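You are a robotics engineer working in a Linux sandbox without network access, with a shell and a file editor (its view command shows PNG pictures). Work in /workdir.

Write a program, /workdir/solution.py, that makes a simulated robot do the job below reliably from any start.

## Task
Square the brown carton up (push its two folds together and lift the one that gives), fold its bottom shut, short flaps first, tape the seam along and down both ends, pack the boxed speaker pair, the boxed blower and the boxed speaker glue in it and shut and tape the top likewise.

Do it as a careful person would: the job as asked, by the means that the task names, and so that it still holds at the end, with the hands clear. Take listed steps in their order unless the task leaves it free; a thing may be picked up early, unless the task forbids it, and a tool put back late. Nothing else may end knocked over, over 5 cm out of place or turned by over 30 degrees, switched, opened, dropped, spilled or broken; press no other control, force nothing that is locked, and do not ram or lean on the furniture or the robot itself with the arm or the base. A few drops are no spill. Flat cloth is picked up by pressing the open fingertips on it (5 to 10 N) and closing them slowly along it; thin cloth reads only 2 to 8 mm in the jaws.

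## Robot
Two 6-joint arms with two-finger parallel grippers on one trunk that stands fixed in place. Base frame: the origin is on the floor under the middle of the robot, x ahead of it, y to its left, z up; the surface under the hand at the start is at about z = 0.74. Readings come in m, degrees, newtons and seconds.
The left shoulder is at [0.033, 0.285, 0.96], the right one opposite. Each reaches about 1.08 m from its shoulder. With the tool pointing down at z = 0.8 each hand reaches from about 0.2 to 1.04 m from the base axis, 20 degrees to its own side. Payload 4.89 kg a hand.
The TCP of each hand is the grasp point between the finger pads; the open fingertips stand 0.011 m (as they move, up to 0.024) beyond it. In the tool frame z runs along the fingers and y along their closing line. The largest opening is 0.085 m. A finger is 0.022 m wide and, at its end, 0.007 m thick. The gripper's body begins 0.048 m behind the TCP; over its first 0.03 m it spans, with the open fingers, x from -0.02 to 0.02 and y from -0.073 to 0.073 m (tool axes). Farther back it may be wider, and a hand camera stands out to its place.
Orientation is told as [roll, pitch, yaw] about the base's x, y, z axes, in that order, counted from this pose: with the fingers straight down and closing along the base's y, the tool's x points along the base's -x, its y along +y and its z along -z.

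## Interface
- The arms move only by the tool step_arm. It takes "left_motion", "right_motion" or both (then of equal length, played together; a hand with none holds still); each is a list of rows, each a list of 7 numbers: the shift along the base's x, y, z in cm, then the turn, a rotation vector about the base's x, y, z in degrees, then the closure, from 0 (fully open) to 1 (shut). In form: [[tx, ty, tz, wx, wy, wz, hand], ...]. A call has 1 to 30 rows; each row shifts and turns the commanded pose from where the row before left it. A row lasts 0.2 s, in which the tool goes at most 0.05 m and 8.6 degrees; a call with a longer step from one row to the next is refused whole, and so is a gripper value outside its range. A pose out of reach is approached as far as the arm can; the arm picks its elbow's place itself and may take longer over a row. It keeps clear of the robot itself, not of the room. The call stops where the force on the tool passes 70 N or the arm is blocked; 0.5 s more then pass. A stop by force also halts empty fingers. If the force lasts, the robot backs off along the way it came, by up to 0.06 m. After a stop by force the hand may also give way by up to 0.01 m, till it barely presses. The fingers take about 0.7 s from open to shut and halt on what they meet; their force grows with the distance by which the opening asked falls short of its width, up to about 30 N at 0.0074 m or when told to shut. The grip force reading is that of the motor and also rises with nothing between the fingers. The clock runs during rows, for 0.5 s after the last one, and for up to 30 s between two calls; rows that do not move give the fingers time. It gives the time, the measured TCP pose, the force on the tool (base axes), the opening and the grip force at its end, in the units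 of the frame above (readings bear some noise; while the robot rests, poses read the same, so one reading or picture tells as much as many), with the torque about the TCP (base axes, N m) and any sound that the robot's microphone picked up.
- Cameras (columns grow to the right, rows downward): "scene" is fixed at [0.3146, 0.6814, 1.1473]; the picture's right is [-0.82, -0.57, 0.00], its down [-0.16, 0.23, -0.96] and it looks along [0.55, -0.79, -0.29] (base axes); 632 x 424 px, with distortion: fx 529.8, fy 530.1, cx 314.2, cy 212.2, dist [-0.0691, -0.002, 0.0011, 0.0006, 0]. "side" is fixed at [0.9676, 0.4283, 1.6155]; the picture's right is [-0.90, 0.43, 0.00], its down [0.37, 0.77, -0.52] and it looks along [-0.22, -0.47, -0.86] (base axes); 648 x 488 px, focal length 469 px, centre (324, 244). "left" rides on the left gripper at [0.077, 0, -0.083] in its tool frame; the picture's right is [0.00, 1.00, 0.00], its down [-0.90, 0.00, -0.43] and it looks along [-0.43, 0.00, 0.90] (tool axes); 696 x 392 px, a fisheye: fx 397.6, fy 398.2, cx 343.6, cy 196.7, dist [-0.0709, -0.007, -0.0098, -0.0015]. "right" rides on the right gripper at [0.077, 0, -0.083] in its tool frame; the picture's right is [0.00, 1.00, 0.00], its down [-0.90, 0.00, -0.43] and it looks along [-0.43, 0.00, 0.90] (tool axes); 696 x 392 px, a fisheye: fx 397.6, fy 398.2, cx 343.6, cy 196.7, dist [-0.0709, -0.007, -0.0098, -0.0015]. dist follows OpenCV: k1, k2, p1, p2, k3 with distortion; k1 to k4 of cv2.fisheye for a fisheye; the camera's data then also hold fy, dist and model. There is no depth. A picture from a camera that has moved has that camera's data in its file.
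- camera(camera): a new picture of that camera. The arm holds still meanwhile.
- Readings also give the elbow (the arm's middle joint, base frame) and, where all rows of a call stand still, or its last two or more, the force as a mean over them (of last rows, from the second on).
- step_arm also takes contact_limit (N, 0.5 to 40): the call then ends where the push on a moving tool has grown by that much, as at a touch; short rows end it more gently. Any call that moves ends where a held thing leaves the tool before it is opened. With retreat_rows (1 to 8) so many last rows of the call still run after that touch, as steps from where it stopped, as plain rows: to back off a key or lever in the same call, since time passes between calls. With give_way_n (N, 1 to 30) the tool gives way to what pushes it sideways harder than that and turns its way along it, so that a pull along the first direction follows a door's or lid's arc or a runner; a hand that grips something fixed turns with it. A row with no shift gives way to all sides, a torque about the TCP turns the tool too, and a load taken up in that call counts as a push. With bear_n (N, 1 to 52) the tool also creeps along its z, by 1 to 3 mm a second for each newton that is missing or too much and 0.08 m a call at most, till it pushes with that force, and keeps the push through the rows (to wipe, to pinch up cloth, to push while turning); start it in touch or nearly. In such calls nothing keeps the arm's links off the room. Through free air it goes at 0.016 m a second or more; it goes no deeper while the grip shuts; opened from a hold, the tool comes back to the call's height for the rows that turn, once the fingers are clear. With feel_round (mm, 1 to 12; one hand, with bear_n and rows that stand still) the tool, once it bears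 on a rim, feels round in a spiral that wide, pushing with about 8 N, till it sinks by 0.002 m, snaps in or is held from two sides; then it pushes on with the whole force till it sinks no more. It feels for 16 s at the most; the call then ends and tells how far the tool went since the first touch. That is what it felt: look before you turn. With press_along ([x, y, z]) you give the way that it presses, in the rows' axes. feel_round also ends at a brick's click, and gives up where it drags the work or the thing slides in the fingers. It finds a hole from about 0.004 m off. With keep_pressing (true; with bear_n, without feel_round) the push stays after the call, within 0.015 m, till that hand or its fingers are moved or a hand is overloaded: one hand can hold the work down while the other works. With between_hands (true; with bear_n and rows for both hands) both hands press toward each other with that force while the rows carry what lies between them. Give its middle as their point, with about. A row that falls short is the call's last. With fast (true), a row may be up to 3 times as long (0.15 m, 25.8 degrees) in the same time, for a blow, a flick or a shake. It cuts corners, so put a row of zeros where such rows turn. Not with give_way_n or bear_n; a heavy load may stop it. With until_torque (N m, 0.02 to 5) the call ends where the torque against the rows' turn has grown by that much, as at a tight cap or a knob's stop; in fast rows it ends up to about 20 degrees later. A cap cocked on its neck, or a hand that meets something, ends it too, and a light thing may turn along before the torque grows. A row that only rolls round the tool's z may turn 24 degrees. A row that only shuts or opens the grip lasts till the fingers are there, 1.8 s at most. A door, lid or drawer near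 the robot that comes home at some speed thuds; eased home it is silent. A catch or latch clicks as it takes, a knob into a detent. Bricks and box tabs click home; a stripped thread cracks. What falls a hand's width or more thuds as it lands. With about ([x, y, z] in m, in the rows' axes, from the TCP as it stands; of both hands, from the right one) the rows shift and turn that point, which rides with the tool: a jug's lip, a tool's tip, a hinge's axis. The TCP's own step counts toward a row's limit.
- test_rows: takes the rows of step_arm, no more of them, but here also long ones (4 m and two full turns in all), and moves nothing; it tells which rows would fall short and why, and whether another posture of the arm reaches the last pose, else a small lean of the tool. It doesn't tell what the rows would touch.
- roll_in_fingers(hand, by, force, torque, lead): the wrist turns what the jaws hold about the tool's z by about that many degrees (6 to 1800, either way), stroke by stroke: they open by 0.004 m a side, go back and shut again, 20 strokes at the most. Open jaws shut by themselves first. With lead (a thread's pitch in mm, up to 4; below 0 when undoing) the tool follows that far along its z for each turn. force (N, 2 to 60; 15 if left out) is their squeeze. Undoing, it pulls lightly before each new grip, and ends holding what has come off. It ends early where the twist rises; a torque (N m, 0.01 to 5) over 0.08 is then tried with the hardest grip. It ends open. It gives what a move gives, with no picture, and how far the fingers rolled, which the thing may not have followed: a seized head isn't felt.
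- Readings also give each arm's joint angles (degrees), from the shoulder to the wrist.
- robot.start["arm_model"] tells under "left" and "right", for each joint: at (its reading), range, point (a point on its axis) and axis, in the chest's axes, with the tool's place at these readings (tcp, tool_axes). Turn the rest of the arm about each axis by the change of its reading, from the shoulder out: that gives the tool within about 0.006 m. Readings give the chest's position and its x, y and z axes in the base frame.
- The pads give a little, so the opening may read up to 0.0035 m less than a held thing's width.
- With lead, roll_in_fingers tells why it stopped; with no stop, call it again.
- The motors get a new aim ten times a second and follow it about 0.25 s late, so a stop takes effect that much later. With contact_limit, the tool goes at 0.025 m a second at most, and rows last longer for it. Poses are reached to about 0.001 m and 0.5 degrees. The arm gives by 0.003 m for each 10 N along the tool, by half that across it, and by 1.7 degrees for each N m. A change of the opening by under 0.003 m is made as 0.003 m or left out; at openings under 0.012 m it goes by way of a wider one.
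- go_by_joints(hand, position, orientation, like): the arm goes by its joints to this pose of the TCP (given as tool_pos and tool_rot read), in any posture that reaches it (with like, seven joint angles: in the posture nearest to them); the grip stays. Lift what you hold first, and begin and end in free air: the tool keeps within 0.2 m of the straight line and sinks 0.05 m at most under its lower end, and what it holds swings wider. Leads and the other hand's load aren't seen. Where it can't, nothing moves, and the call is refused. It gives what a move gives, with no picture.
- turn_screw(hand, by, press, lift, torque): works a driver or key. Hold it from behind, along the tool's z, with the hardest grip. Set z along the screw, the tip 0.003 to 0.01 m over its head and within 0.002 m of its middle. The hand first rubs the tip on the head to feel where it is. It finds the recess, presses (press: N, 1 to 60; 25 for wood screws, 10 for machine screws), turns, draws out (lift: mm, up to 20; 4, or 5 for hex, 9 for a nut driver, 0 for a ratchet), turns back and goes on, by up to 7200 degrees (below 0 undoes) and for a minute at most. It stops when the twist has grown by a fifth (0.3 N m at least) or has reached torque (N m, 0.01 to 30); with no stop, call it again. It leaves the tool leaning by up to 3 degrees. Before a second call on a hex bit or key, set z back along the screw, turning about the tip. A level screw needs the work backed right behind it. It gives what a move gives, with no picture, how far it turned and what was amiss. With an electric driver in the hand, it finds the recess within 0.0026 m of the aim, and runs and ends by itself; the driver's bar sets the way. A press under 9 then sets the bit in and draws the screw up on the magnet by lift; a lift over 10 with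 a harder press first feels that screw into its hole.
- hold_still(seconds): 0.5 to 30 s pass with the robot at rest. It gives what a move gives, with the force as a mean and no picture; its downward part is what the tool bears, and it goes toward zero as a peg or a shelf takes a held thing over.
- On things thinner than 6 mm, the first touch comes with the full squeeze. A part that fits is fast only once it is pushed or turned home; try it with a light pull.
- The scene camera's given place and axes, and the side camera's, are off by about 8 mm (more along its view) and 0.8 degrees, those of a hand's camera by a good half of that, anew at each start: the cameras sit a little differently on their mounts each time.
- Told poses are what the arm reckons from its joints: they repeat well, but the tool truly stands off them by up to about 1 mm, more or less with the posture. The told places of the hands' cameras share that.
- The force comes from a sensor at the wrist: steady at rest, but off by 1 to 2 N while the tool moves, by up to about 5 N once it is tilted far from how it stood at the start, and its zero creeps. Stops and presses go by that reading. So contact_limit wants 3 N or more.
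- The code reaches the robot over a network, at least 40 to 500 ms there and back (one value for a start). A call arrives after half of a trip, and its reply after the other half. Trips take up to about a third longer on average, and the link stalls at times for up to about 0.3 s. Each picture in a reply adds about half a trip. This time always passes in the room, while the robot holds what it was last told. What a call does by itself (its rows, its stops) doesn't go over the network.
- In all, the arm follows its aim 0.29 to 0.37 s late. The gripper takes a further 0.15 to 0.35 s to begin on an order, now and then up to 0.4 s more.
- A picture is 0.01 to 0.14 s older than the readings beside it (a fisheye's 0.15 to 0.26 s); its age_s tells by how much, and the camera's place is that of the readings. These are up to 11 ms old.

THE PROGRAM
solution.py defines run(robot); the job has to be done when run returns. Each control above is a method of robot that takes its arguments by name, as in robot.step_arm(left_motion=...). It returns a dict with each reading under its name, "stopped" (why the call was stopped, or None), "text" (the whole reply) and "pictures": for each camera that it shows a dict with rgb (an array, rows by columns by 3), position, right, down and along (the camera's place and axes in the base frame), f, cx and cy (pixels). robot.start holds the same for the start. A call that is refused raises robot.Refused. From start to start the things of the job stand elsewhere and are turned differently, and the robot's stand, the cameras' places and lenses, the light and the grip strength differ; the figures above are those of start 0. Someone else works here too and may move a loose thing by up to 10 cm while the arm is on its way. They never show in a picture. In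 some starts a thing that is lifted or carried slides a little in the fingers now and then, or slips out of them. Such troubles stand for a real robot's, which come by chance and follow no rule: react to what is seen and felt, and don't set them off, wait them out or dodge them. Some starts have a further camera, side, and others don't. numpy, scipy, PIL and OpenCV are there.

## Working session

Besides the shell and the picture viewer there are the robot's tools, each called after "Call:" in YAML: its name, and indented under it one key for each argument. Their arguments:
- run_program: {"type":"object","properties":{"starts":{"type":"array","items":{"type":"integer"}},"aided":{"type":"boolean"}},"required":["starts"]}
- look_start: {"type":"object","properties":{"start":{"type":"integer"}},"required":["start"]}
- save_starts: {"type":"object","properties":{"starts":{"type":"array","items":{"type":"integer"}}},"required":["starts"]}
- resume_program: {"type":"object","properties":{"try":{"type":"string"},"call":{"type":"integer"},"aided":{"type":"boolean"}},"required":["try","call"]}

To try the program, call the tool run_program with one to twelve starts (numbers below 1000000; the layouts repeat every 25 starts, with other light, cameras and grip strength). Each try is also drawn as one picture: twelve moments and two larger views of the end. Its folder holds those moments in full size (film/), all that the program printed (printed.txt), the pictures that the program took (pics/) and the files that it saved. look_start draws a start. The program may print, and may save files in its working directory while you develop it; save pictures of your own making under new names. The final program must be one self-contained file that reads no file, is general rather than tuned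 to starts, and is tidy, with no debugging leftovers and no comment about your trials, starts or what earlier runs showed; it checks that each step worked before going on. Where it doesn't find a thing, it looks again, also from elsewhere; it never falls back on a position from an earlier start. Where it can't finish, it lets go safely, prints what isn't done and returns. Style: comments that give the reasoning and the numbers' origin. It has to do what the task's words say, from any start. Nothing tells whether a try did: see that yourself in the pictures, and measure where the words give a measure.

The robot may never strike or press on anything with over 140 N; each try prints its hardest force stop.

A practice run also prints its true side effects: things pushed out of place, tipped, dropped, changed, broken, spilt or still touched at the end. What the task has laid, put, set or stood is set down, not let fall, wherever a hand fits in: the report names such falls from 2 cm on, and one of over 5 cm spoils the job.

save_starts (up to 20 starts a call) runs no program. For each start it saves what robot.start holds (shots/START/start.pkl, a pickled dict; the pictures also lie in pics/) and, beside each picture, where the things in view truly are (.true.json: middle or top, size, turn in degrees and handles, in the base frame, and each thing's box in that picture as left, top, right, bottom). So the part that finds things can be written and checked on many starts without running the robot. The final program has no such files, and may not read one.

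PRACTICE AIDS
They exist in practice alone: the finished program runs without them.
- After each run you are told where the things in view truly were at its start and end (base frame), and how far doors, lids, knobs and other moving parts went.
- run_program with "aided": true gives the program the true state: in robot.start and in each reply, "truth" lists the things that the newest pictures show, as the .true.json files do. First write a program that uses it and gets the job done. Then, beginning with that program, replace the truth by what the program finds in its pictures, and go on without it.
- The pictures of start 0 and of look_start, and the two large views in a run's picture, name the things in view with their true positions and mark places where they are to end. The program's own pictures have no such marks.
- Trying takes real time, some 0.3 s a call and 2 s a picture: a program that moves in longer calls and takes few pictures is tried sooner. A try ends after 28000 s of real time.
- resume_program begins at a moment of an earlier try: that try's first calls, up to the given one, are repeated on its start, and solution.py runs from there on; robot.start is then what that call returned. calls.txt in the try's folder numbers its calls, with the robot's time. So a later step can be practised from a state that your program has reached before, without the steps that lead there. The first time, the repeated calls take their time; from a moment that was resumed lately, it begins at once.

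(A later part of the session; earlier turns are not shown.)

```bash
cd /workdir; ls runs | tail -15; wc -l src/*.py; cat src/g_tools.py
```

```text
077_start21
077_start50
077_start60
077_start70
077_start74
078_start60
078_start75
078_start77
078_start80
078_start83
078_start84
078_start86
078_start90
078_start91
078_start93
    72 src/a_base.py
   281 src/b_arms.py
    16 src/build.py
   265 src/c_things.py
   268 src/d_see.py
   187 src/e_eyes.py
   201 src/f_fold.py
   250 src/g_tools.py
    91 src/h_plan.py
   272 src/i_job.py
   119 src/z_dev.py
  2022 total
# ---------------------------------------------------------------------------------------------
# Handling the boxes
# ---------------------------------------------------------------------------------------------

# The shut hand and the wrist as balls: middle in the tool frame, and radius. The last is the camera.
BALLS = np.array([(0, 0, -0.02, 0.03), (0, 0, -0.07, 0.045), (0, 0, -0.15, 0.05), (0, 0, -0.242, 0.06),
                  (*CAMERA_AT, 0.03)])


def room_for(pose, carton):
    """How far a shut hand keeps from the carton, raised flaps and all."""
    middles = pose.p + BALLS[:, :3] @ pose.R.T
    over = middles[:, 2] - TABLE - carton.rim - FLAP
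    return (np.maximum(distance_to(middles[:, :2], *footprint(carton)), over) - BALLS[:, 3]).min()


def slide(arms, carton, hand, top, offsets, force=7):
    """Press a fingertip on top of a thing and draw it over the table.

    The tip holds better (friction about 0.5) than the table (0.3), and the hand can lean far
    out, so this also fetches what cannot be gripped from above.
    """
    def finger(turn, lean):
        # Leaning far, the camera goes on the upper side to stay clear of the table.
        spin = 0 if lean <= 30 else math.copysign(160, turn or SIDE[hand])
        R = rot(Z, bearing(outward(hand, top)) + turn) @ rot(Y, -lean) @ DOWN @ rot(Z, spin)
        return tips(top, R, 0.0, 0.011 * cos(spin))

    def drawback(angles):
        pose = finger(*angles)
        cramped = carton.stance != 'lying' and shortfall(0.02, room_for(pose, carton))
        furthest = max(overreach(hand, Pose(pose.p + way, pose.R)) for way in (0.03 * Z, *np.cumsum(offsets, axis=0)))
        return 10 * furthest + cramped + 1e-5 * (abs(angles[0]) + angles[1])

    pose = finger(*min(itertools.product(range(-135, 136, 15), range(15, 61, 5)), key=drawback))
    arms.alone(hand, raised(pose, 0.15 if carton.stance == 'lying' else 0.22))
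    arms.one(hand, raised(pose, 0.025))
    if not arms.one(hand, raised(pose, -0.015), step=0.004, contact_limit=4):
        raise Trouble('the thing to slide is not under the finger')
    height = arms.aim[hand].p[2]
    for offset in offsets:
        pieces = math.ceil(norm(offset) / 0.12)
        for _ in range(pieces):
            if arms.aim[hand].p[2] > height - 0.01:  # else the tip has come off
                # The still rows let the push build up.
                arms.one(hand, Pose(rows=3), Pose(arms.aim[hand].p + offset / pieces), step=0.012,
                         bear_n=force, press_along=[0, 0, -1])
    arms.shift(hand, 0.02 * Z, step=0.01)
    arms.shift(hand, 0.12 * Z)


# How each box is packed: the place of its middle along the carton, what it lies on (height over
# the table), how far from its middle it is gripped, and how far the hand leans back. The open
# hand only fits on the carton's centre line, so the small boxes go on the long one; all keep to
# the far part, where the near flap does not sweep when it is creased. Offsets and leans keep the
# camera off the near flap and the hand's back off the far one.
HEADROOM = 0.025  # what is left between the stack and the short flaps
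Berth = namedtuple('Berth', 'x floor offset lean')
BERTHS = {'speaker pair': Berth(0.019, 0.007, 0.0, 0),
          'blower': Berth(0.004, 0.037, 0.012, 0),
          'speaker glue': Berth(0.074, 0.037, 0.0, 15)}


def box_grip(box):
    """The left hand's grip on a box, with its tips 9 mm over the box's underside."""
    berth = BERTHS[box.name]
    tip = vec(berth.offset, 0, 0.009 + 0.011 * sin(berth.lean))
    return Grip(*tips(tip, rot(Y, -berth.lean) @ DOWN, box.size[1]).p, berth.lean)


def pick_box(arms, box):
    width = box.size[1]
    grip = box_grip(box).on(box.place)._replace(width=width + 0.018)
    arms.alone('left', raised(grip, 0.15), raised(grip, 0.04))
    if arms.move(left=grip, step=0.005, contact_limit=5):
        raise Trouble(f'a finger came down on something at the {box.name}')
    arms.set_opening('left', 0.0)
    if abs(arms.opening('left') - width + 0.001) > 0.004:
        raise Trouble(f'the {box.name} is not between the fingers')
    arms.holding['left'] = grip._replace(width=None)
    arms.shift('left', 0.05 * Z, step=0.02)


def carry(arms, hand, pose):
    """Rise to the height of a pose before going over to it, and only then come down."""
    here = arms.aim[hand].p
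    high = max(here[2], pose.p[2])
    arms.one(hand, Pose(vec(*here[:2], high)), pose._replace(p=vec(*pose.p[:2], high)), pose)


def set_down(arms, hand, pose, below, highest=np.inf):
    """Lower what a hand holds until it rests, at most below under pose, and let go of it."""
    arms.one(hand, raised(pose, -below), step=0.005, contact_limit=5)
    if arms.aim[hand].p[2] - pose.p[2] > highest:
        raise Trouble('what was being set down met something on the way')
    del arms.holding[hand]
    arms.set_opening(hand, arms.opening(hand) + 0.012)
    arms.shift(hand, -0.04 * arms.aim[hand].R[:, 2], step=0.01)


def put_back(arms, hand, pose):
    """Lay what a hand holds on the table."""
    carry(arms, hand, raised(pose, 0.17))
    arms.one(hand, raised(pose, 0.04), step=0.03)
    set_down(arms, hand, pose, 0.012)
    arms.shift(hand, 0.14 * Z)


# ---------------------------------------------------------------------------------------------
# Handling the tape gun
# ---------------------------------------------------------------------------------------------

# The gun's weight turns it nose down between the pads until the handle's end rests against the
# palm, at a lean of about 35 degrees. Taken like that from the first, it has nowhere to sag to.
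GUN_GRIP = Grip(-0.054, HANDLE[1], HANDLE[2] - 0.001, 33)
GUN_PUSH = 16  # a fingertip must press this hard to draw the gun's 4.5 N along


def take_gun(arms, grip):
    over = Pose(grip.p - 0.05 * grip.R[:, 2], grip.R, 0.048)
    arms.move(right=[raised(over, 0.12), over])
    if arms.move(right=Pose(grip.p), step=0.005, contact_limit=6):
        raise Trouble('a finger came down on the gun')
    arms.set_opening('right', 0.0)
    if not 0.017 < arms.opening('right') < 0.027:
        raise Trouble("the gun's handle is not between the fingers")
    arms.holding['right'] = grip
    arms.shift('right', 0.03 * Z, step=0.005)


def grip_at_end(gun):
    """A grip from straight above, whichever side is up.

    The gun is to turn in it. It does so about the fingertips, which must therefore be near the
    handle's centre line.
    """
    p, R, _, _ = tips(gun.at(HANDLE_END) - 0.006 * Z, rot(Z, bearing(gun.axes[:, 1]) - 90) @ DOWN, HANDLE_SIZE[1])
    return Pose(p, axes_of('right', np.clip(posture('right', Pose(p, R))[0], -MOST_SPIN, MOST_SPIN)))


def right_gun(arms, gun, place):
    """Lift a gun by the end of its handle until it hangs, and lay it down at place, the right way up."""
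    def nose_on_table(slope, lean):
        nose = vec(ROLLER[0] + ROLLER_RADIUS, 0, 0)
        tip = place.at(*nose + rot(Y, slope) @ (HANDLE_END - nose))
        return tips(tip, place.Q @ rot(Y, -lean) @ DOWN, 0.0)

    take_gun(arms, grip_at_end(gun))
    hanging = Pose(vec(*gun.top[:2], TABLE + 0.34))
    # Leaning further than the gun, the hand makes sure that it turns the right way.
    arms.move(right=[hanging, Pose(R=place.Q @ DOWN), raised(nose_on_table(75, 60), 0.05)], step=0.025)
    arms.move(right=[nose_on_table(slope, 35 + slope / 3) for slope in range(75, 4, -5)], step=0.015)
    set_down(arms, 'right', nose_on_table(0, 35), 0.01)
    arms.shift('right', 0.14 * Z)


def tape_seam(arms, carton, grip):
    """Roll tape up the far end, along the seam and down the near end, and cut it there.

    The left hand holds the flaps shut and the carton still: first across the seam at the near
    end, then, once the tape holds the flaps, beside the roller's way. Tape takes about 4 N to
    stick, and the gun turns in the fingers from about 11 N on, so the roller bears with 7.
    """
    Q, tail, zeros = carton.Q, -0.044, {}

    def across_seam(z):
        return tips(carton.at(-0.055, 0, z), Q @ rot(Y, -25) @ DOWN, 0.08, 0.011)

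    def beside_seam(y, z):
        return tips(carton.at(0, y, z), Q @ rot(X, -45) @ rot(Z, 90) @ DOWN, 0.08, -0.011)

    def hold_down(*poses):
        arms.move(left=list(poses[:-1]))
        zero = arms.force('left')
        arms.move(left=poses[-1], step=0.008)
        arms.press('left', -Z, 22, zero)

    def gun_at(x, z, tilt, y=0.0):
        """The roller at a point and across the seam, the nose down and swung outward by tilt."""
        axes = Q @ rot(Y, -tilt) @ np.column_stack([-Z, X, -Y])
        return Pose(carton.at(x, y, z) + axes @ (grip[:3] - ROLLER), axes @ grip.on(ORIGIN).R)

    def roll(x, z, tilt, way=None, stiffness=None, force=7):
        """Roll to a point, then bear along way. Gives how much further that took the roller."""
        arms.move(right=gun_at(x, z, tilt), step=0.005, turn=4)
        return 0.0 if way is None else arms.press('right', Q @ way, force, zeros[tilt], stiffness)

    def take_zero(tilt):
        arms.rest()
        zeros[tilt] = arms.force('right')

    # The sensor's zero changes by up to 5 N with the tilt, so it is taken in free air at each.
    for tilt in (70, 62, 45, 20):
        arms.move(right=gun_at(0.05, 0.09, tilt, -0.25))
        take_zero(tilt)
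    hold_down(across_seam(0.12), across_seam(0.075), across_seam(0.004))
    approach = [gun_at(0.15, 0.0, -5, -0.16), gun_at(0.15, -0.03, -5), gun_at(0.145, tail, -5)]
    arms.move(right=approach)
    take_zero(-5)

    arms.heard = ''
    x = END + ROLLER_RADIUS - 0.003
    for z in np.linspace(tail, -0.003, 4):
        x -= roll(x, z, -5, -X, 800)
    if 'rip' not in arms.heard:
        arms.move(right=approach[1::-1], step=0.02)
        raise Trouble('no tape was heard to come off the roll')
    # The grip has given by some millimetres, so the way round the edge counts from the wall as felt.
    roll(x, 0.007, -5)
    z = 0.012
    roll(x - 0.006, z, -5)
    for x in (x - 0.018, 0.05, 0.01):
        z -= roll(x, z, -5, -Z, 3000)

    arms.move(left=across_seam(0.012)._replace(width=WIDE), step=0.005)
    arms.shift('left', 0.03 * Z)
    hold_down(Pose(arms.aim['left'].p + Q @ vec(0, 0.16, 0.02)), beside_seam(0.12, 0.05),
              beside_seam(0.055, 0.015), beside_seam(0.055, 0.003))

    # Tilted by 70 degrees the roll clears the rim while the roller goes down the near end, and
    # the wall's push has little leverage to prise the fingers apart.
    for x, tilt in ((-0.02, 20), (-0.05, 45), (-0.075, 62), (-END + 0.008, 70)):
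        z -= roll(x, z, tilt, -Z, 3000)
    x = -END - BOARD / 2 - ROLLER_RADIUS
    roll(x + 0.006, z - 0.001, 70)
    roll(x - 0.001, z - 0.006, 70)
    roll(x - 0.004, -0.004, 70)
    take_zero(70)  # now with the tape's pull
    arms.heard = ''
    # The grip gives, so the tail is measured by ear: the roll rips for every 2 cm, and three rips
    # take it halfway down the wall. Further down it would run onto the other seam's tail.
    for z in (-0.008, -0.018, *np.arange(-0.026, -0.048, -0.004)):
        x += roll(x, z, 70, X, 1200, 6.5)
        if z < -0.02 and arms.heard.count('rip') >= 3:
            break

    # Tilting back brings the blade onto the tape.
    arms.heard = ''
    for tilt in range(40, 9, -3):
        roll(x - 0.005, z, tilt)
        if 'snap' in arms.heard:
            break
    arms.move(right=gun_at(x - 0.04, z, 45), step=0.01)
    arms.move(left=beside_seam(0.055, 0.015)._replace(width=WIDE), step=0.005)
    arms.move(left=beside_seam(0.17, 0.12))
    arms.move(right=[gun_at(-0.15, 0.05, 45, -0.03), gun_at(0.05, 0.05, 10, -0.22)])
    if 'snap' not in arms.heard:
        raise Trouble('the tape was not heard to part')
```

```bash
cd /workdir; ls runs/078_start91 | head -80; grep -n "" runs/078_start91/printed.txt | head -60
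```

```text
calls.txt
film
film.png
pics
printed.txt
rec_0004_overview.pkl
rec_0008_overview.pkl
rec_0012_circle.pkl
rec_0015_circle.pkl
rec_0019_circle.pkl
rec_0022_circle.pkl
rec_0025_close_up.pkl
rec_0028_close_up.pkl
rec_0031_close_up.pkl
rec_0041_close_up.pkl
rec_0044_close_up.pkl
rec_0047_close_up.pkl
rec_0057_close_up.pkl
rec_0060_close_up.pkl
rec_0063_close_up.pkl
rec_0073_close_up.pkl
rec_0076_close_up.pkl
rec_0079_close_up.pkl
rec_0083_close_up.pkl
rec_0107_close_up.pkl
rec_0117_close_up.pkl
rec_0133_close_up.pkl
rec_0142_close_up.pkl
rec_0150_close_up.pkl
rec_0159_close_up.pkl
rec_0183_close_up.pkl
rec_0186_close_up.pkl
rec_0194_gun_grip.pkl
rec_0198_close_up.pkl
rec_0291_close_up.pkl
rec_0294_close_up.pkl
rec_0298_bare_parts.pkl
rec_0302_close_up.pkl
rec_0310_gun_grip.pkl
rec_0314_close_up.pkl
rec_0393_close_up.pkl
rec_0396_close_up.pkl
rec_0400_bare_parts.pkl
rec_0404_close_up.pkl
rec_0412_gun_grip.pkl
rec_0416_close_up.pkl
rec_0510_close_up.pkl
rec_0513_close_up.pkl
rec_0517_bare_parts.pkl
rec_0521_close_up.pkl
rec_0529_gun_grip.pkl
rec_0533_close_up.pkl
rec_0635_close_up.pkl
rec_0638_close_up.pkl
rec_0642_bare_parts.pkl
solution.py
state_00_0.pkl
state_01_22.pkl
state_02_79.pkl
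state_03_117.pkl
state_04_142.pkl
state_05_150.pkl
state_06_183.pkl
trace.txt
1:[22] table (0 0.640 0.440) C (0.801 -0.065 19.1) G (0.847 -0.554 10.8)
2:[31] find (speaker glue (0.718 0.073 119.8) False False) n 3 OFF (-3.4 -1.6 -0.228)
3:[57] find (speaker pair (0.881 0.297 22.5) False False) n 3 OFF (-2.9 -2.7 -0.531)
4:[73] find (speaker pair (0.881 0.297 22.6) False False) n 3 OFF (-2.9 -2.8 -0.402)
5:[194] grip tape gun (-0.055 -0.018 0.026 39.6) was (-0.054 -0.018 0.028 33) true (-0.056 -0.018 0.025 39.7)
6:[279] at run_tape:1778 tape_seam:1507 roll:1460 C[0.701,-0.123,0.866] y-19 t90 a88 b53/90/90/91 t2/0/2/-0
7:Trouble: the right hand found nothing to press on
8:No tape yet on the seam and the near end and the far end
9:[310] grip tape gun (-0.055 -0.018 0.026 39.4) was (-0.054 -0.018 0.028 33) true (-0.056 -0.018 0.025 40.1)
10:[381] at run_tape:1778 tape_seam:1497 roll:1460 C[0.702,-0.122,0.866] y-19 t90 a88 b53/90/90/91 t1/0/3/-0
11:Trouble: the right hand found nothing to press on
12:No tape yet on the seam and the near end and the far end
13:[412] grip tape gun (-0.055 -0.018 0.027 41.0) was (-0.054 -0.018 0.028 33) true (-0.056 -0.018 0.026 41.2)
14:[498] at run_tape:1778 tape_seam:1522 C[0.705,-0.12,0.866] y-20 t90 a89 b90/90/90/91 t-0/0/2/-0
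15:Trouble: the tape was not heard to part
16:No tape yet on the seam and the near end
17:[529] grip tape gun (-0.055 -0.018 0.027 40.0) was (-0.054 -0.018 0.028 33) true (-0.056 -0.017 0.025 39.9)
18:[623] at run_tape:1778 tape_seam:1522 C[0.708,-0.121,0.866] y-20 t90 a89 b90/90/90/91 t-0/0/2/-0
19:Trouble: the tape was not heard to part
20:No tape yet on the seam and the near end
21:[643] FAILED the tape does not go on (tape:1769)
22:[643] 0@0 1@22 2@79 3@117 4@142 5@150 6@183 t=1254 C[0.708,-0.121,0.866] y-20 t90 a89 b90/90/90/91 t-0/0/2/-0
```

```bash
cd /workdir; sed -n 1,400p runs/078_start91/trace.txt | awk '{ if ($1 ~ /^\[?[0-9]+/) print }' | head -0; grep -n "" runs/078_start91/trace.txt | sed -n 190,300p | cut -c1-260
```

```text
190:265 roll:1459<tape_seam:1497 R p[0.464,0.037,1.015] F[0,2,-5] w0.022 o[-2,-1,25] C[0.701,-0.122,0.866] y-19 t90 a87 b53/90/90/91 t2/0/3/-0  
191:266 press:335<roll:1460 R p[0.464,0.037,1.013] F[0,2,-6] w0.022 o[-2,-1,25] C[0.701,-0.122,0.866] y-19 t90 a87 b53/90/90/91 t2/0/3/-0  
192:267 press:335<roll:1460 R p[0.463,0.038,1.01] F[-3,4,-1] w0.022 o[-1,-2,24] C[0.701,-0.123,0.866] y-19 t90 a87 b53/90/90/91 t2/0/3/-0  
193:268 press:335<roll:1460 R p[0.463,0.038,1.009] F[-3,4,-1] w0.022 o[-2,-2,25] C[0.701,-0.123,0.866] y-19 t90 a87 b53/90/90/91 t2/0/2/-0  
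194:269 press:335<roll:1460 R p[0.462,0.038,1.008] F[-3,5,-1] w0.022 o[-2,-2,25] C[0.701,-0.123,0.866] y-19 t90 a87 b53/90/90/91 t2/0/2/-0  
195:270 press:335<roll:1460 R p[0.462,0.038,1.006] F[-5,7,1] w0.022 o[-1,-3,24] C[0.701,-0.123,0.866] y-19 t90 a88 b53/90/90/91 t2/0/2/-0  
196:271 roll:1459<tape_seam:1499 R p[0.449,0.042,1.003] F[0,2,-5] w0.022 o[-1,-2,24] C[0.701,-0.123,0.866] y-19 t90 a88 b53/90/90/91 t2/0/2/-0  
197:272 roll:1459<tape_seam:1500 R p[0.443,0.044,0.998] F[0,2,-5] w0.022 o[-2,-1,25] C[0.701,-0.123,0.866] y-19 t90 a88 b53/90/90/91 t2/0/2/-0  
198:273 roll:1459<tape_seam:1501 R p[0.44,0.044,1.009] F[0,2,-5] w0.022 o[-2,-2,25] C[0.701,-0.123,0.866] y-19 t90 a88 b53/90/90/91 t2/0/2/-0  
199:275 roll:1459<tape_seam:1507 R p[0.444,0.044,1.006] F[0,2,-4] w0.022 o[-2,-2,24] C[0.701,-0.123,0.866] y-19 t90 a88 b53/90/90/91 t2/0/2/-0  
200:276 press:335<roll:1460 R p[0.448,0.042,1.005] F[0,3,-5] w0.022 o[-2,-2,25] C[0.701,-0.123,0.866] y-19 t90 a88 b53/90/90/91 t2/0/2/-0  
201:277 press:335<roll:1460 R p[0.454,0.041,1.005] F[0,2,-6] w0.022 o[-2,-1,25] C[0.701,-0.123,0.866] y-19 t90 a88 b53/90/90/91 t2/0/2/-0  
202:278 press:335<roll:1460 R p[0.458,0.039,1.005] F[-1,3,-5] w0.022 o[-2,-2,25] C[0.701,-0.123,0.866] y-19 t90 a88 b53/90/90/91 t2/0/2/-0  
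203:279 press:335<roll:1460 R p[0.462,0.038,1.006] F[-3,3,-5] w0.022 o[-1,-2,24] C[0.701,-0.123,0.866] y-19 t90 a88 b53/90/90/91 t2/0/2/-0  
204:280 withdraw:269<attempt:1659 L p[0.742,-0.0,0.942] F[1,0,2] w0.086 o[-2,2,-5] C[0.701,-0.126,0.866] y-19 t90 a88 b53/89/69/91 t2/0/1/-0  
205:281 withdraw:275<attempt:1659 L p[0.751,0.026,1.027] F[1,-2,-1] w0.085 R p[0.463,0.037,1.039] F[0,2,-5] w0.022 C[0.702,-0.125,0.866] y-20 t90 a88 b53/88/52/91 t2/0/1/-0  
206:282 carry:1362<put_back:1377 R p[0.798,-0.581,0.936] F[0,1,-4] w0.022 C[0.702,-0.125,0.866] y-20 t90 a88 b53/88/52/91 t2/0/1/-0  
207:283 put_back:1378<act:1979 R p[0.798,-0.581,0.805] F[0,1,-4] w0.022 C[0.702,-0.125,0.866] y-20 t90 a88 b53/88/52/91 t2/0/1/-0  
208:284 set_down:1367<put_back:1379 R p[0.798,-0.582,0.766] F[1,1,-2] w0.022 C[0.702,-0.125,0.866] y-20 t90 a88 b53/88/52/91 t2/0/1/-0 stopped in row 11 (right hand): the force on the tool change 
209:285 set_down:1371<put_back:1379 R p[0.798,-0.582,0.766] F[0,1,0] w0.034 C[0.702,-0.125,0.866] y-20 t90 a88 b53/88/52/91 t2/0/1/-0  
210:286 set_down:1372<put_back:1379 R p[0.773,-0.586,0.796] F[1,1,0] w0.034 C[0.702,-0.125,0.866] y-20 t90 a88 b53/88/52/91 t2/0/1/-0  
211:287 put_back:1380<act:1979 R p[0.773,-0.586,0.936] F[0,1,0] w0.034 C[0.702,-0.125,0.866] y-20 t90 a88 b53/88/52/91 t2/0/1/-0  
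212:288 shoot:934<shoot2:1958 L p[0.662,0.161,1.147] F[0,0,0] w0.085 R p[0.566,-0.177,1.142] F[1,0,0] w0.085 C[0.702,-0.125,0.866] y-20 t90 a88 b53/88/52/91 t1/0/1/-0  
213:292 shoot:934<shoot2:1958 R p[0.741,-0.535,1.033] F[0,0,1] w0.085 C[0.702,-0.125,0.866] y-20 t90 a88 b53/88/52/91 t1/0/1/-0  
214:295 shoot:934<shoot2:1958 L p[0.584,0.064,1.112] F[0,2,-1] w0.085 R p[0.865,-0.234,1.015] F[0,0,-1] w0.085 C[0.702,-0.125,0.866] y-20 t90 a88 b53/88/52/91 t1/0/1/-0  
215:299 bare_parts:1059<tape:1765 R p[0.634,-0.316,1.116] F[1,0,0] w0.085 C[0.702,-0.125,0.866] y-20 t90 a88 b53/88/52/91 t1/0/1/-0  
216:300 shoot:934<shoot2:1958 R p[0.75,-0.534,1.032] F[1,0,0] w0.085 C[0.702,-0.125,0.866] y-20 t90 a88 b53/88/52/91 t1/0/1/-0  
217:303 take_gun:1395<act:1979 R p[0.778,-0.586,0.81] F[1,1,0] w0.048 C[0.702,-0.125,0.866] y-20 t90 a88 b53/88/52/91 t1/0/1/-0  
218:304 take_gun:1396<act:1979 R p[0.805,-0.58,0.768] F[0,1,0] w0.048 C[0.702,-0.125,0.866] y-20 t90 a88 b53/88/52/91 t1/0/1/-0  
219:305 take_gun:1398<act:1979 R p[0.805,-0.58,0.767] F[0,1,0] w0.022 C[0.702,-0.125,0.866] y-20 t90 a88 b53/88/52/91 t1/0/1/-0  
220:306 take_gun:1402<act:1979 R p[0.805,-0.58,0.797] F[0,1,-4] w0.022 C[0.702,-0.125,0.866] y-20 t90 a88 b53/88/52/91 t1/0/1/-0  
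221:307 run_tape:1772<act:1979 R p[0.805,-0.58,0.967] F[0,1,-5] w0.022 C[0.702,-0.125,0.866] y-20 t90 a88 b53/88/52/91 t1/0/1/-0  
222:308 shoot:934<shoot2:1958 L p[0.711,-0.152,1.138] F[0,0,-1] w0.085 R p[0.66,-0.401,1.019] F[1,0,-4] w0.022 C[0.702,-0.125,0.866] y-20 t90 a88 b53/88/52/91 t1/0/1/-0  
223:311 gun_grip:1035<run_tape:1773 L p[0.659,0.15,1.15] F[0,1,0] w0.085 o[1,1,-4] C[0.702,-0.125,0.866] y-20 t90 a88 b53/88/52/91 t1/0/1/-0  
224:312 shoot:934<shoot2:1958 L p[0.663,0.16,1.145] F[0,0,0] w0.085 o[1,1,-4] C[0.702,-0.125,0.866] y-20 t90 a88 b53/88/52/91 t1/0/1/-0  
225:315 tape_seam:1468<run_tape:1778 R p[0.53,-0.246,1.104] F[0,2,-5] w0.022 C[0.702,-0.125,0.866] y-20 t90 a88 b53/88/52/91 t1/0/1/-0  
226:317 tape_seam:1468<run_tape:1778 R p[0.545,-0.251,1.128] F[0,2,-5] w0.022 C[0.702,-0.125,0.866] y-20 t90 a88 b53/88/52/91 t1/0/1/-0  
227:319 tape_seam:1468<run_tape:1778 R p[0.584,-0.265,1.169] F[0,2,-6] w0.022 C[0.702,-0.125,0.866] y-20 t90 a88 b53/88/52/91 t1/0/1/-0  
228:321 tape_seam:1468<run_tape:1778 R p[0.659,-0.291,1.203] F[0,1,-6] w0.022 C[0.702,-0.125,0.866] y-20 t90 a88 b53/88/52/91 t1/0/1/-0  
229:323 hold_down:1447<tape_seam:1470 L p[0.68,-0.037,1.008] F[0,2,0] w0.081 o[0,2,-5] C[0.702,-0.125,0.866] y-20 t90 a88 b53/88/52/91 t1/0/1/-0  
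230:324 hold_down:1449<tape_seam:1470 L p[0.68,-0.037,0.941] F[-2,2,8] w0.082 o[0,2,-5] C[0.702,-0.124,0.866] y-19 t90 a88 b79/89/80/91 t1/0/1/-0  
231:325 press:335<hold_down:1450 L p[0.68,-0.037,0.938] F[2,1,10] w0.082 o[0,2,-5] C[0.702,-0.124,0.866] y-19 t90 a88 b83/89/84/91 t1/0/1/-0  
232:326 press:335<hold_down:1450 L p[0.68,-0.037,0.934] F[2,0,11] w0.083 o[0,2,-5] C[0.702,-0.124,0.867] y-19 t90 a88 b89/90/89/91 t1/0/1/-0  
233:327 press:335<hold_down:1450 L p[0.681,-0.037,0.932] F[1,1,18] w0.084 o[0,2,-5] C[0.702,-0.124,0.866] y-19 t90 a88 b90/90/90/91 t1/0/1/-0  
234:328 press:335<hold_down:1450 L p[0.681,-0.037,0.932] F[2,1,20] w0.085 o[0,2,-5] C[0.702,-0.124,0.866] y-19 t90 a88 b90/90/90/91 t1/0/1/-0  
235:329 tape_seam:1472<run_tape:1778 R p[0.913,-0.115,1.066] F[0,0,-5] w0.022 o[1,1,20] C[0.702,-0.124,0.866] y-19 t90 a88 b90/90/90/91 t1/0/1/-0  
236:331 roll:1459<tape_seam:1478 R p[0.891,-0.108,1.066] F[4,0,-5] w0.022 o[0,1,19] C[0.702,-0.124,0.866] y-19 t90 a88 b90/90/90/91 t1/0/1/-0  
237:332 press:335<roll:1460 R p[0.887,-0.106,1.067] F[4,0,-6] w0.022 o[0,2,19] C[0.702,-0.124,0.866] y-19 t90 a88 b90/90/90/91 t1/0/1/-0  heard: rip
238:333 press:335<roll:1460 R p[0.884,-0.105,1.067] F[5,-1,-5] w0.022 o[0,1,19] C[0.702,-0.124,0.866] y-19 t90 a88 b90/90/90/91 t1/0/1/-0  
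239:334 press:335<roll:1460 R p[0.883,-0.105,1.067] F[6,0,-5] w0.023 o[-1,2,19] C[0.701,-0.124,0.867] y-19 t90 a88 b90/90/90/91 t1/0/1/-0  
240:335 press:335<roll:1460 R p[0.879,-0.104,1.067] F[7,-1,-5] w0.023 o[-1,2,19] C[0.701,-0.124,0.867] y-19 t90 a88 b90/90/90/91 t1/0/1/-0  
241:336 roll:1459<tape_seam:1478 R p[0.878,-0.104,1.08] F[5,-1,-6] w0.023 o[-2,2,19] C[0.701,-0.124,0.867] y-19 t90 a88 b90/90/90/91 t1/0/1/-0  heard: rip
242:337 press:335<roll:1460 R p[0.877,-0.103,1.081] F[6,-1,-5] w0.024 o[-2,2,20] C[0.701,-0.124,0.867] y-19 t90 a88 b90/90/90/91 t1/0/1/-0  
243:338 press:335<roll:1460 R p[0.875,-0.103,1.081] F[6,-1,-6] w0.024 o[-2,2,19] C[0.701,-0.124,0.867] y-19 t90 a88 b90/90/90/91 t1/0/1/-0  
244:339 roll:1459<tape_seam:1478 R p[0.875,-0.102,1.094] F[5,-1,-6] w0.024 o[-2,2,19] C[0.701,-0.124,0.867] y-19 t90 a88 b90/90/90/91 t1/0/1/-0  
245:340 press:335<roll:1460 R p[0.872,-0.102,1.095] F[6,0,-5] w0.024 o[-2,1,20] C[0.701,-0.124,0.867] y-19 t90 a88 b90/90/90/91 t1/0/1/-0  
246:341 press:335<roll:1460 R p[0.871,-0.101,1.095] F[6,0,-5] w0.024 o[-2,1,19] C[0.701,-0.124,0.867] y-19 t90 a88 b90/90/90/91 t1/0/1/-0  
247:342 roll:1459<tape_seam:1478 R p[0.871,-0.101,1.108] F[5,-1,-6] w0.024 o[-3,2,19] C[0.701,-0.124,0.867] y-19 t90 a88 b90/90/90/91 t1/0/1/-0  
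248:343 press:335<roll:1460 R p[0.869,-0.1,1.108] F[6,-1,-5] w0.024 o[-3,1,19] C[0.701,-0.124,0.867] y-19 t90 a88 b90/90/90/91 t1/0/1/-0  
249:344 roll:1459<tape_seam:1483 R p[0.868,-0.1,1.118] F[5,-1,-5] w0.025 o[-1,1,19] C[0.701,-0.124,0.867] y-19 t90 a88 b90/90/90/91 t1/0/1/-0  
250:345 roll:1459<tape_seam:1485 R p[0.862,-0.099,1.125] F[4,-1,-1] w0.025 o[0,1,19] C[0.702,-0.124,0.866] y-19 t90 a88 b90/90/90/91 t1/0/1/-0  
251:346 roll:1459<tape_seam:1487 R p[0.852,-0.095,1.128] F[6,-1,3] w0.025 o[0,1,19] C[0.702,-0.124,0.866] y-19 t90 a88 b90/90/90/91 t0/0/1/-0  
252:347 roll:1459<tape_seam:1487 R p[0.825,-0.085,1.128] F[8,0,3] w0.031 o[0,1,19] C[0.701,-0.124,0.866] y-19 t90 a88 b90/90/90/91 t1/0/1/-0  
253:348 roll:1459<tape_seam:1487 R p[0.786,-0.072,1.124] F[1,1,-1] w0.022 o[0,1,19] C[0.701,-0.124,0.866] y-19 t90 a88 b90/90/90/91 t1/0/1/-0  heard: snap
254:349 press:335<roll:1460 R p[0.786,-0.072,1.124] F[1,1,0] w0.022 o[0,1,18] C[0.701,-0.124,0.866] y-19 t90 a88 b90/90/90/91 t1/0/1/-0  
255:350 press:335<roll:1460 R p[0.786,-0.072,1.124] F[1,2,3] w0.022 o[0,1,19] C[0.701,-0.124,0.866] y-19 t90 a88 b90/90/90/91 t1/0/1/-0  
256:351 tape_seam:1489<run_tape:1778 L p[0.679,-0.036,0.945] F[-1,1,2] w0.086 o[1,2,3] C[0.701,-0.124,0.866] y-19 t90 a88 b90/90/70/91 t1/0/1/-0  
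257:352 tape_seam:1490<run_tape:1778 L p[0.679,-0.036,0.974] F[-1,2,-1] w0.085 o[1,1,3] C[0.701,-0.124,0.866] y-19 t90 a88 b90/90/53/91 t1/0/1/-0  
258:353 hold_down:1447<tape_seam:1491 L p[0.746,0.002,0.949] F[2,0,1] w0.081 C[0.7,-0.127,0.866] y-19 t90 a88 b90/90/55/91 t1/0/-0/-0  
259:354 hold_down:1449<tape_seam:1491 L p[0.746,-0.0,0.94] F[0,-2,7] w0.081 C[0.701,-0.125,0.866] y-19 t90 a88 b90/90/78/91 t1/0/1/-0  
260:355 press:335<hold_down:1450 L p[0.746,-0.0,0.936] F[0,-4,9] w0.081 C[0.701,-0.124,0.866] y-19 t90 a88 b90/90/89/91 t1/0/1/-0  
261:356 press:335<hold_down:1450 L p[0.746,0.0,0.935] F[-1,-2,16] w0.082 C[0.702,-0.123,0.866] y-19 t90 a88 b90/90/90/91 t1/0/2/-0  
262:357 press:335<hold_down:1450 L p[0.746,0.0,0.934] F[-1,-2,20] w0.082 C[0.702,-0.123,0.866] y-19 t90 a88 b90/90/90/91 t1/0/2/-0  
263:358 roll:1459<tape_seam:1497 R p[0.676,-0.034,1.124] F[0,0,-4] w0.022 o[-1,-1,21] C[0.702,-0.122,0.866] y-19 t90 a88 b60/90/90/91 t1/0/3/-0  
264:359 press:335<roll:1460 R p[0.675,-0.034,1.123] F[0,0,-2] w0.022 o[0,-1,20] C[0.702,-0.122,0.866] y-19 t90 a88 b60/90/90/91 t1/0/3/-0  
265:360 press:335<roll:1460 R p[0.675,-0.034,1.122] F[0,1,-1] w0.022 o[0,-2,19] C[0.702,-0.122,0.866] y-19 t90 a88 b60/90/90/91 t1/0/3/-0  
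266:361 press:335<roll:1460 R p[0.676,-0.034,1.12] F[0,0,-1] w0.022 o[-1,0,21] C[0.702,-0.122,0.866] y-19 t90 a88 b60/90/90/91 t1/0/3/-0  
267:362 press:335<roll:1460 R p[0.675,-0.034,1.118] F[0,0,-1] w0.022 o[0,-1,19] C[0.702,-0.122,0.866] y-19 t90 a88 b60/90/90/91 t1/0/3/-0  
268:363 press:335<roll:1460 R p[0.676,-0.034,1.116] F[0,0,-2] w0.022 o[-1,0,20] C[0.702,-0.122,0.866] y-19 t90 a88 b60/90/90/91 t1/0/3/-0  
269:364 press:335<roll:1460 R p[0.675,-0.034,1.114] F[0,0,-1] w0.022 o[0,-1,19] C[0.702,-0.122,0.866] y-19 t90 a88 b60/90/90/91 t1/0/3/-0  
270:365 press:335<roll:1460 R p[0.675,-0.034,1.112] F[0,0,-1] w0.022 o[-1,-1,20] C[0.702,-0.122,0.866] y-19 t90 a88 b59/90/90/91 t1/0/3/-0  
271:366 press:335<roll:1460 R p[0.675,-0.034,1.11] F[0,0,-2] w0.022 o[0,-1,19] C[0.702,-0.122,0.866] y-19 t90 a88 b56/90/90/91 t1/0/3/-0  
272:367 press:335<roll:1460 R p[0.676,-0.034,1.108] F[0,0,-1] w0.022 o[0,-1,19] C[0.702,-0.122,0.866] y-19 t90 a88 b56/90/90/91 t1/0/3/-0  
273:368 press:335<roll:1460 R p[0.675,-0.034,1.106] F[1,0,-2] w0.022 o[-1,-1,20] C[0.702,-0.122,0.866] y-19 t90 a88 b56/90/90/91 t1/0/3/-0  
274:369 roll:1459<tape_seam:1497 R p[0.572,0.002,1.069] F[1,0,-2] w0.022 o[0,-1,19] C[0.702,-0.122,0.866] y-19 t90 a88 b53/90/90/91 t1/0/3/-0  
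275:370 press:335<roll:1460 R p[0.572,0.002,1.069] F[1,1,1] w0.022 o[0,-1,20] C[0.702,-0.122,0.866] y-19 t90 a88 b53/90/90/91 t1/0/3/-0  
276:371 roll:1459<tape_seam:1497 R p[0.508,0.024,1.027] F[1,0,-2] w0.022 o[0,0,20] C[0.702,-0.122,0.866] y-19 t90 a88 b53/90/90/91 t1/0/3/-0  
277:372 press:335<roll:1460 R p[0.508,0.024,1.026] F[0,1,-1] w0.022 o[0,-1,18] C[0.702,-0.122,0.866] y-19 t90 a88 b53/90/90/91 t1/0/3/-0  
278:373 press:335<roll:1460 R p[0.508,0.024,1.025] F[0,0,-1] w0.022 o[0,0,20] C[0.702,-0.122,0.866] y-19 t90 a88 b53/90/90/91 t1/0/3/-0  
279:374 press:335<roll:1460 R p[0.508,0.025,1.023] F[0,0,-1] w0.022 o[0,0,20] C[0.702,-0.122,0.866] y-19 t90 a88 b53/90/90/91 t1/0/3/-0  
280:375 press:335<roll:1460 R p[0.508,0.025,1.023] F[-1,1,-2] w0.022 o[0,0,20] C[0.702,-0.122,0.866] y-19 t90 a88 b53/90/90/91 t1/0/3/-0  
281:376 press:335<roll:1460 R p[0.508,0.025,1.021] F[0,1,0] w0.022 o[0,0,20] C[0.702,-0.122,0.866] y-19 t90 a88 b53/90/90/91 t1/0/3/-0  
282:377 press:335<roll:1460 R p[0.508,0.024,1.02] F[0,1,0] w0.022 o[-1,0,20] C[0.702,-0.122,0.866] y-19 t90 a88 b53/90/90/91 t1/0/3/-0  
283:378 press:335<roll:1460 R p[0.508,0.024,1.017] F[-1,1,-4] w0.022 o[0,0,19] C[0.702,-0.122,0.866] y-19 t90 a88 b53/90/90/91 t1/0/3/-0  
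284:379 press:335<roll:1460 R p[0.508,0.025,1.014] F[-1,0,-4] w0.022 o[1,-1,19] C[0.702,-0.122,0.866] y-19 t90 a88 b53/90/90/91 t1/0/3/-0  
285:380 press:335<roll:1460 R p[0.508,0.025,1.011] F[-1,1,-3] w0.022 o[0,-1,19] C[0.702,-0.122,0.866] y-19 t90 a88 b53/90/90/91 t1/0/3/-0  
286:381 press:335<roll:1460 R p[0.508,0.024,1.008] F[-1,1,-3] w0.022 o[0,0,20] C[0.702,-0.122,0.866] y-19 t90 a88 b53/90/90/91 t1/0/3/-0  
287:382 withdraw:269<attempt:1659 L p[0.746,0.002,0.945] F[2,0,1] w0.086 o[-1,1,-4] C[0.702,-0.123,0.866] y-20 t90 a89 b53/89/64/91 t1/0/2/-0  
288:383 withdraw:275<attempt:1659 L p[0.754,0.028,1.03] F[0,-2,-1] w0.085 R p[0.509,0.026,1.039] F[0,2,-6] w0.022 C[0.703,-0.122,0.866] y-21 t90 a89 b53/88/52/91 t1/0/2/-0  
289:384 carry:1362<put_back:1377 R p[0.803,-0.579,0.935] F[0,1,-4] w0.022 C[0.703,-0.122,0.866] y-21 t90 a89 b53/88/52/91 t1/0/2/-0  
290:385 put_back:1378<act:1979 R p[0.804,-0.58,0.804] F[0,-1,-7] w0.022 C[0.703,-0.122,0.866] y-21 t90 a89 b53/88/52/91 t1/0/2/-0  
291:386 set_down:1367<put_back:1379 R p[0.804,-0.58,0.766] F[1,0,-3] w0.022 C[0.703,-0.122,0.866] y-21 t90 a89 b53/88/52/91 t1/0/2/-0 stopped in row 11 (right hand): the force on the tool change 
292:387 set_down:1371<put_back:1379 R p[0.804,-0.58,0.766] F[0,1,0] w0.034 C[0.703,-0.122,0.866] y-21 t90 a89 b53/88/52/91 t1/0/2/-0  
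293:388 set_down:1372<put_back:1379 R p[0.779,-0.585,0.797] F[0,1,0] w0.034 C[0.703,-0.122,0.866] y-21 t90 a89 b53/88/52/91 t1/0/2/-0  
294:389 put_back:1380<act:1979 R p[0.78,-0.584,0.937] F[1,1,0] w0.034 C[0.703,-0.122,0.866] y-21 t90 a89 b53/88/52/91 t1/0/2/-0  
295:390 shoot:934<shoot2:1958 L p[0.664,0.16,1.143] F[1,0,-1] w0.085 R p[0.567,-0.178,1.141] F[0,0,0] w0.085 C[0.703,-0.122,0.866] y-21 t90 a89 b53/88/52/91 t-0/0/2/-0  
296:394 shoot:934<shoot2:1958 R p[0.75,-0.534,1.033] F[1,1,0] w0.085 C[0.703,-0.122,0.866] y-21 t90 a89 b53/88/52/91 t-0/0/2/-0  
297:397 shoot:934<shoot2:1958 L p[0.588,0.067,1.11] F[0,1,0] w0.085 R p[0.866,-0.235,1.016] F[0,0,0] w0.085 C[0.703,-0.122,0.866] y-21 t90 a89 b53/88/52/91 t-0/0/2/-0  
298:401 bare_parts:1059<tape:1765 R p[0.633,-0.312,1.118] F[1,0,0] w0.085 C[0.703,-0.122,0.866] y-21 t90 a89 b53/88/52/91 t-0/0/2/-0  
299:402 shoot:934<shoot2:1958 R p[0.756,-0.532,1.034] F[0,0,0] w0.085 C[0.703,-0.122,0.866] y-21 t90 a89 b53/88/52/91 t-0/0/2/-0  
300:405 take_gun:1395<act:1979 R p[0.784,-0.583,0.811] F[1,1,1] w0.048 C[0.703,-0.122,0.866] y-21 t90 a89 b53/88/52/91 t-0/0/2/-0  
```

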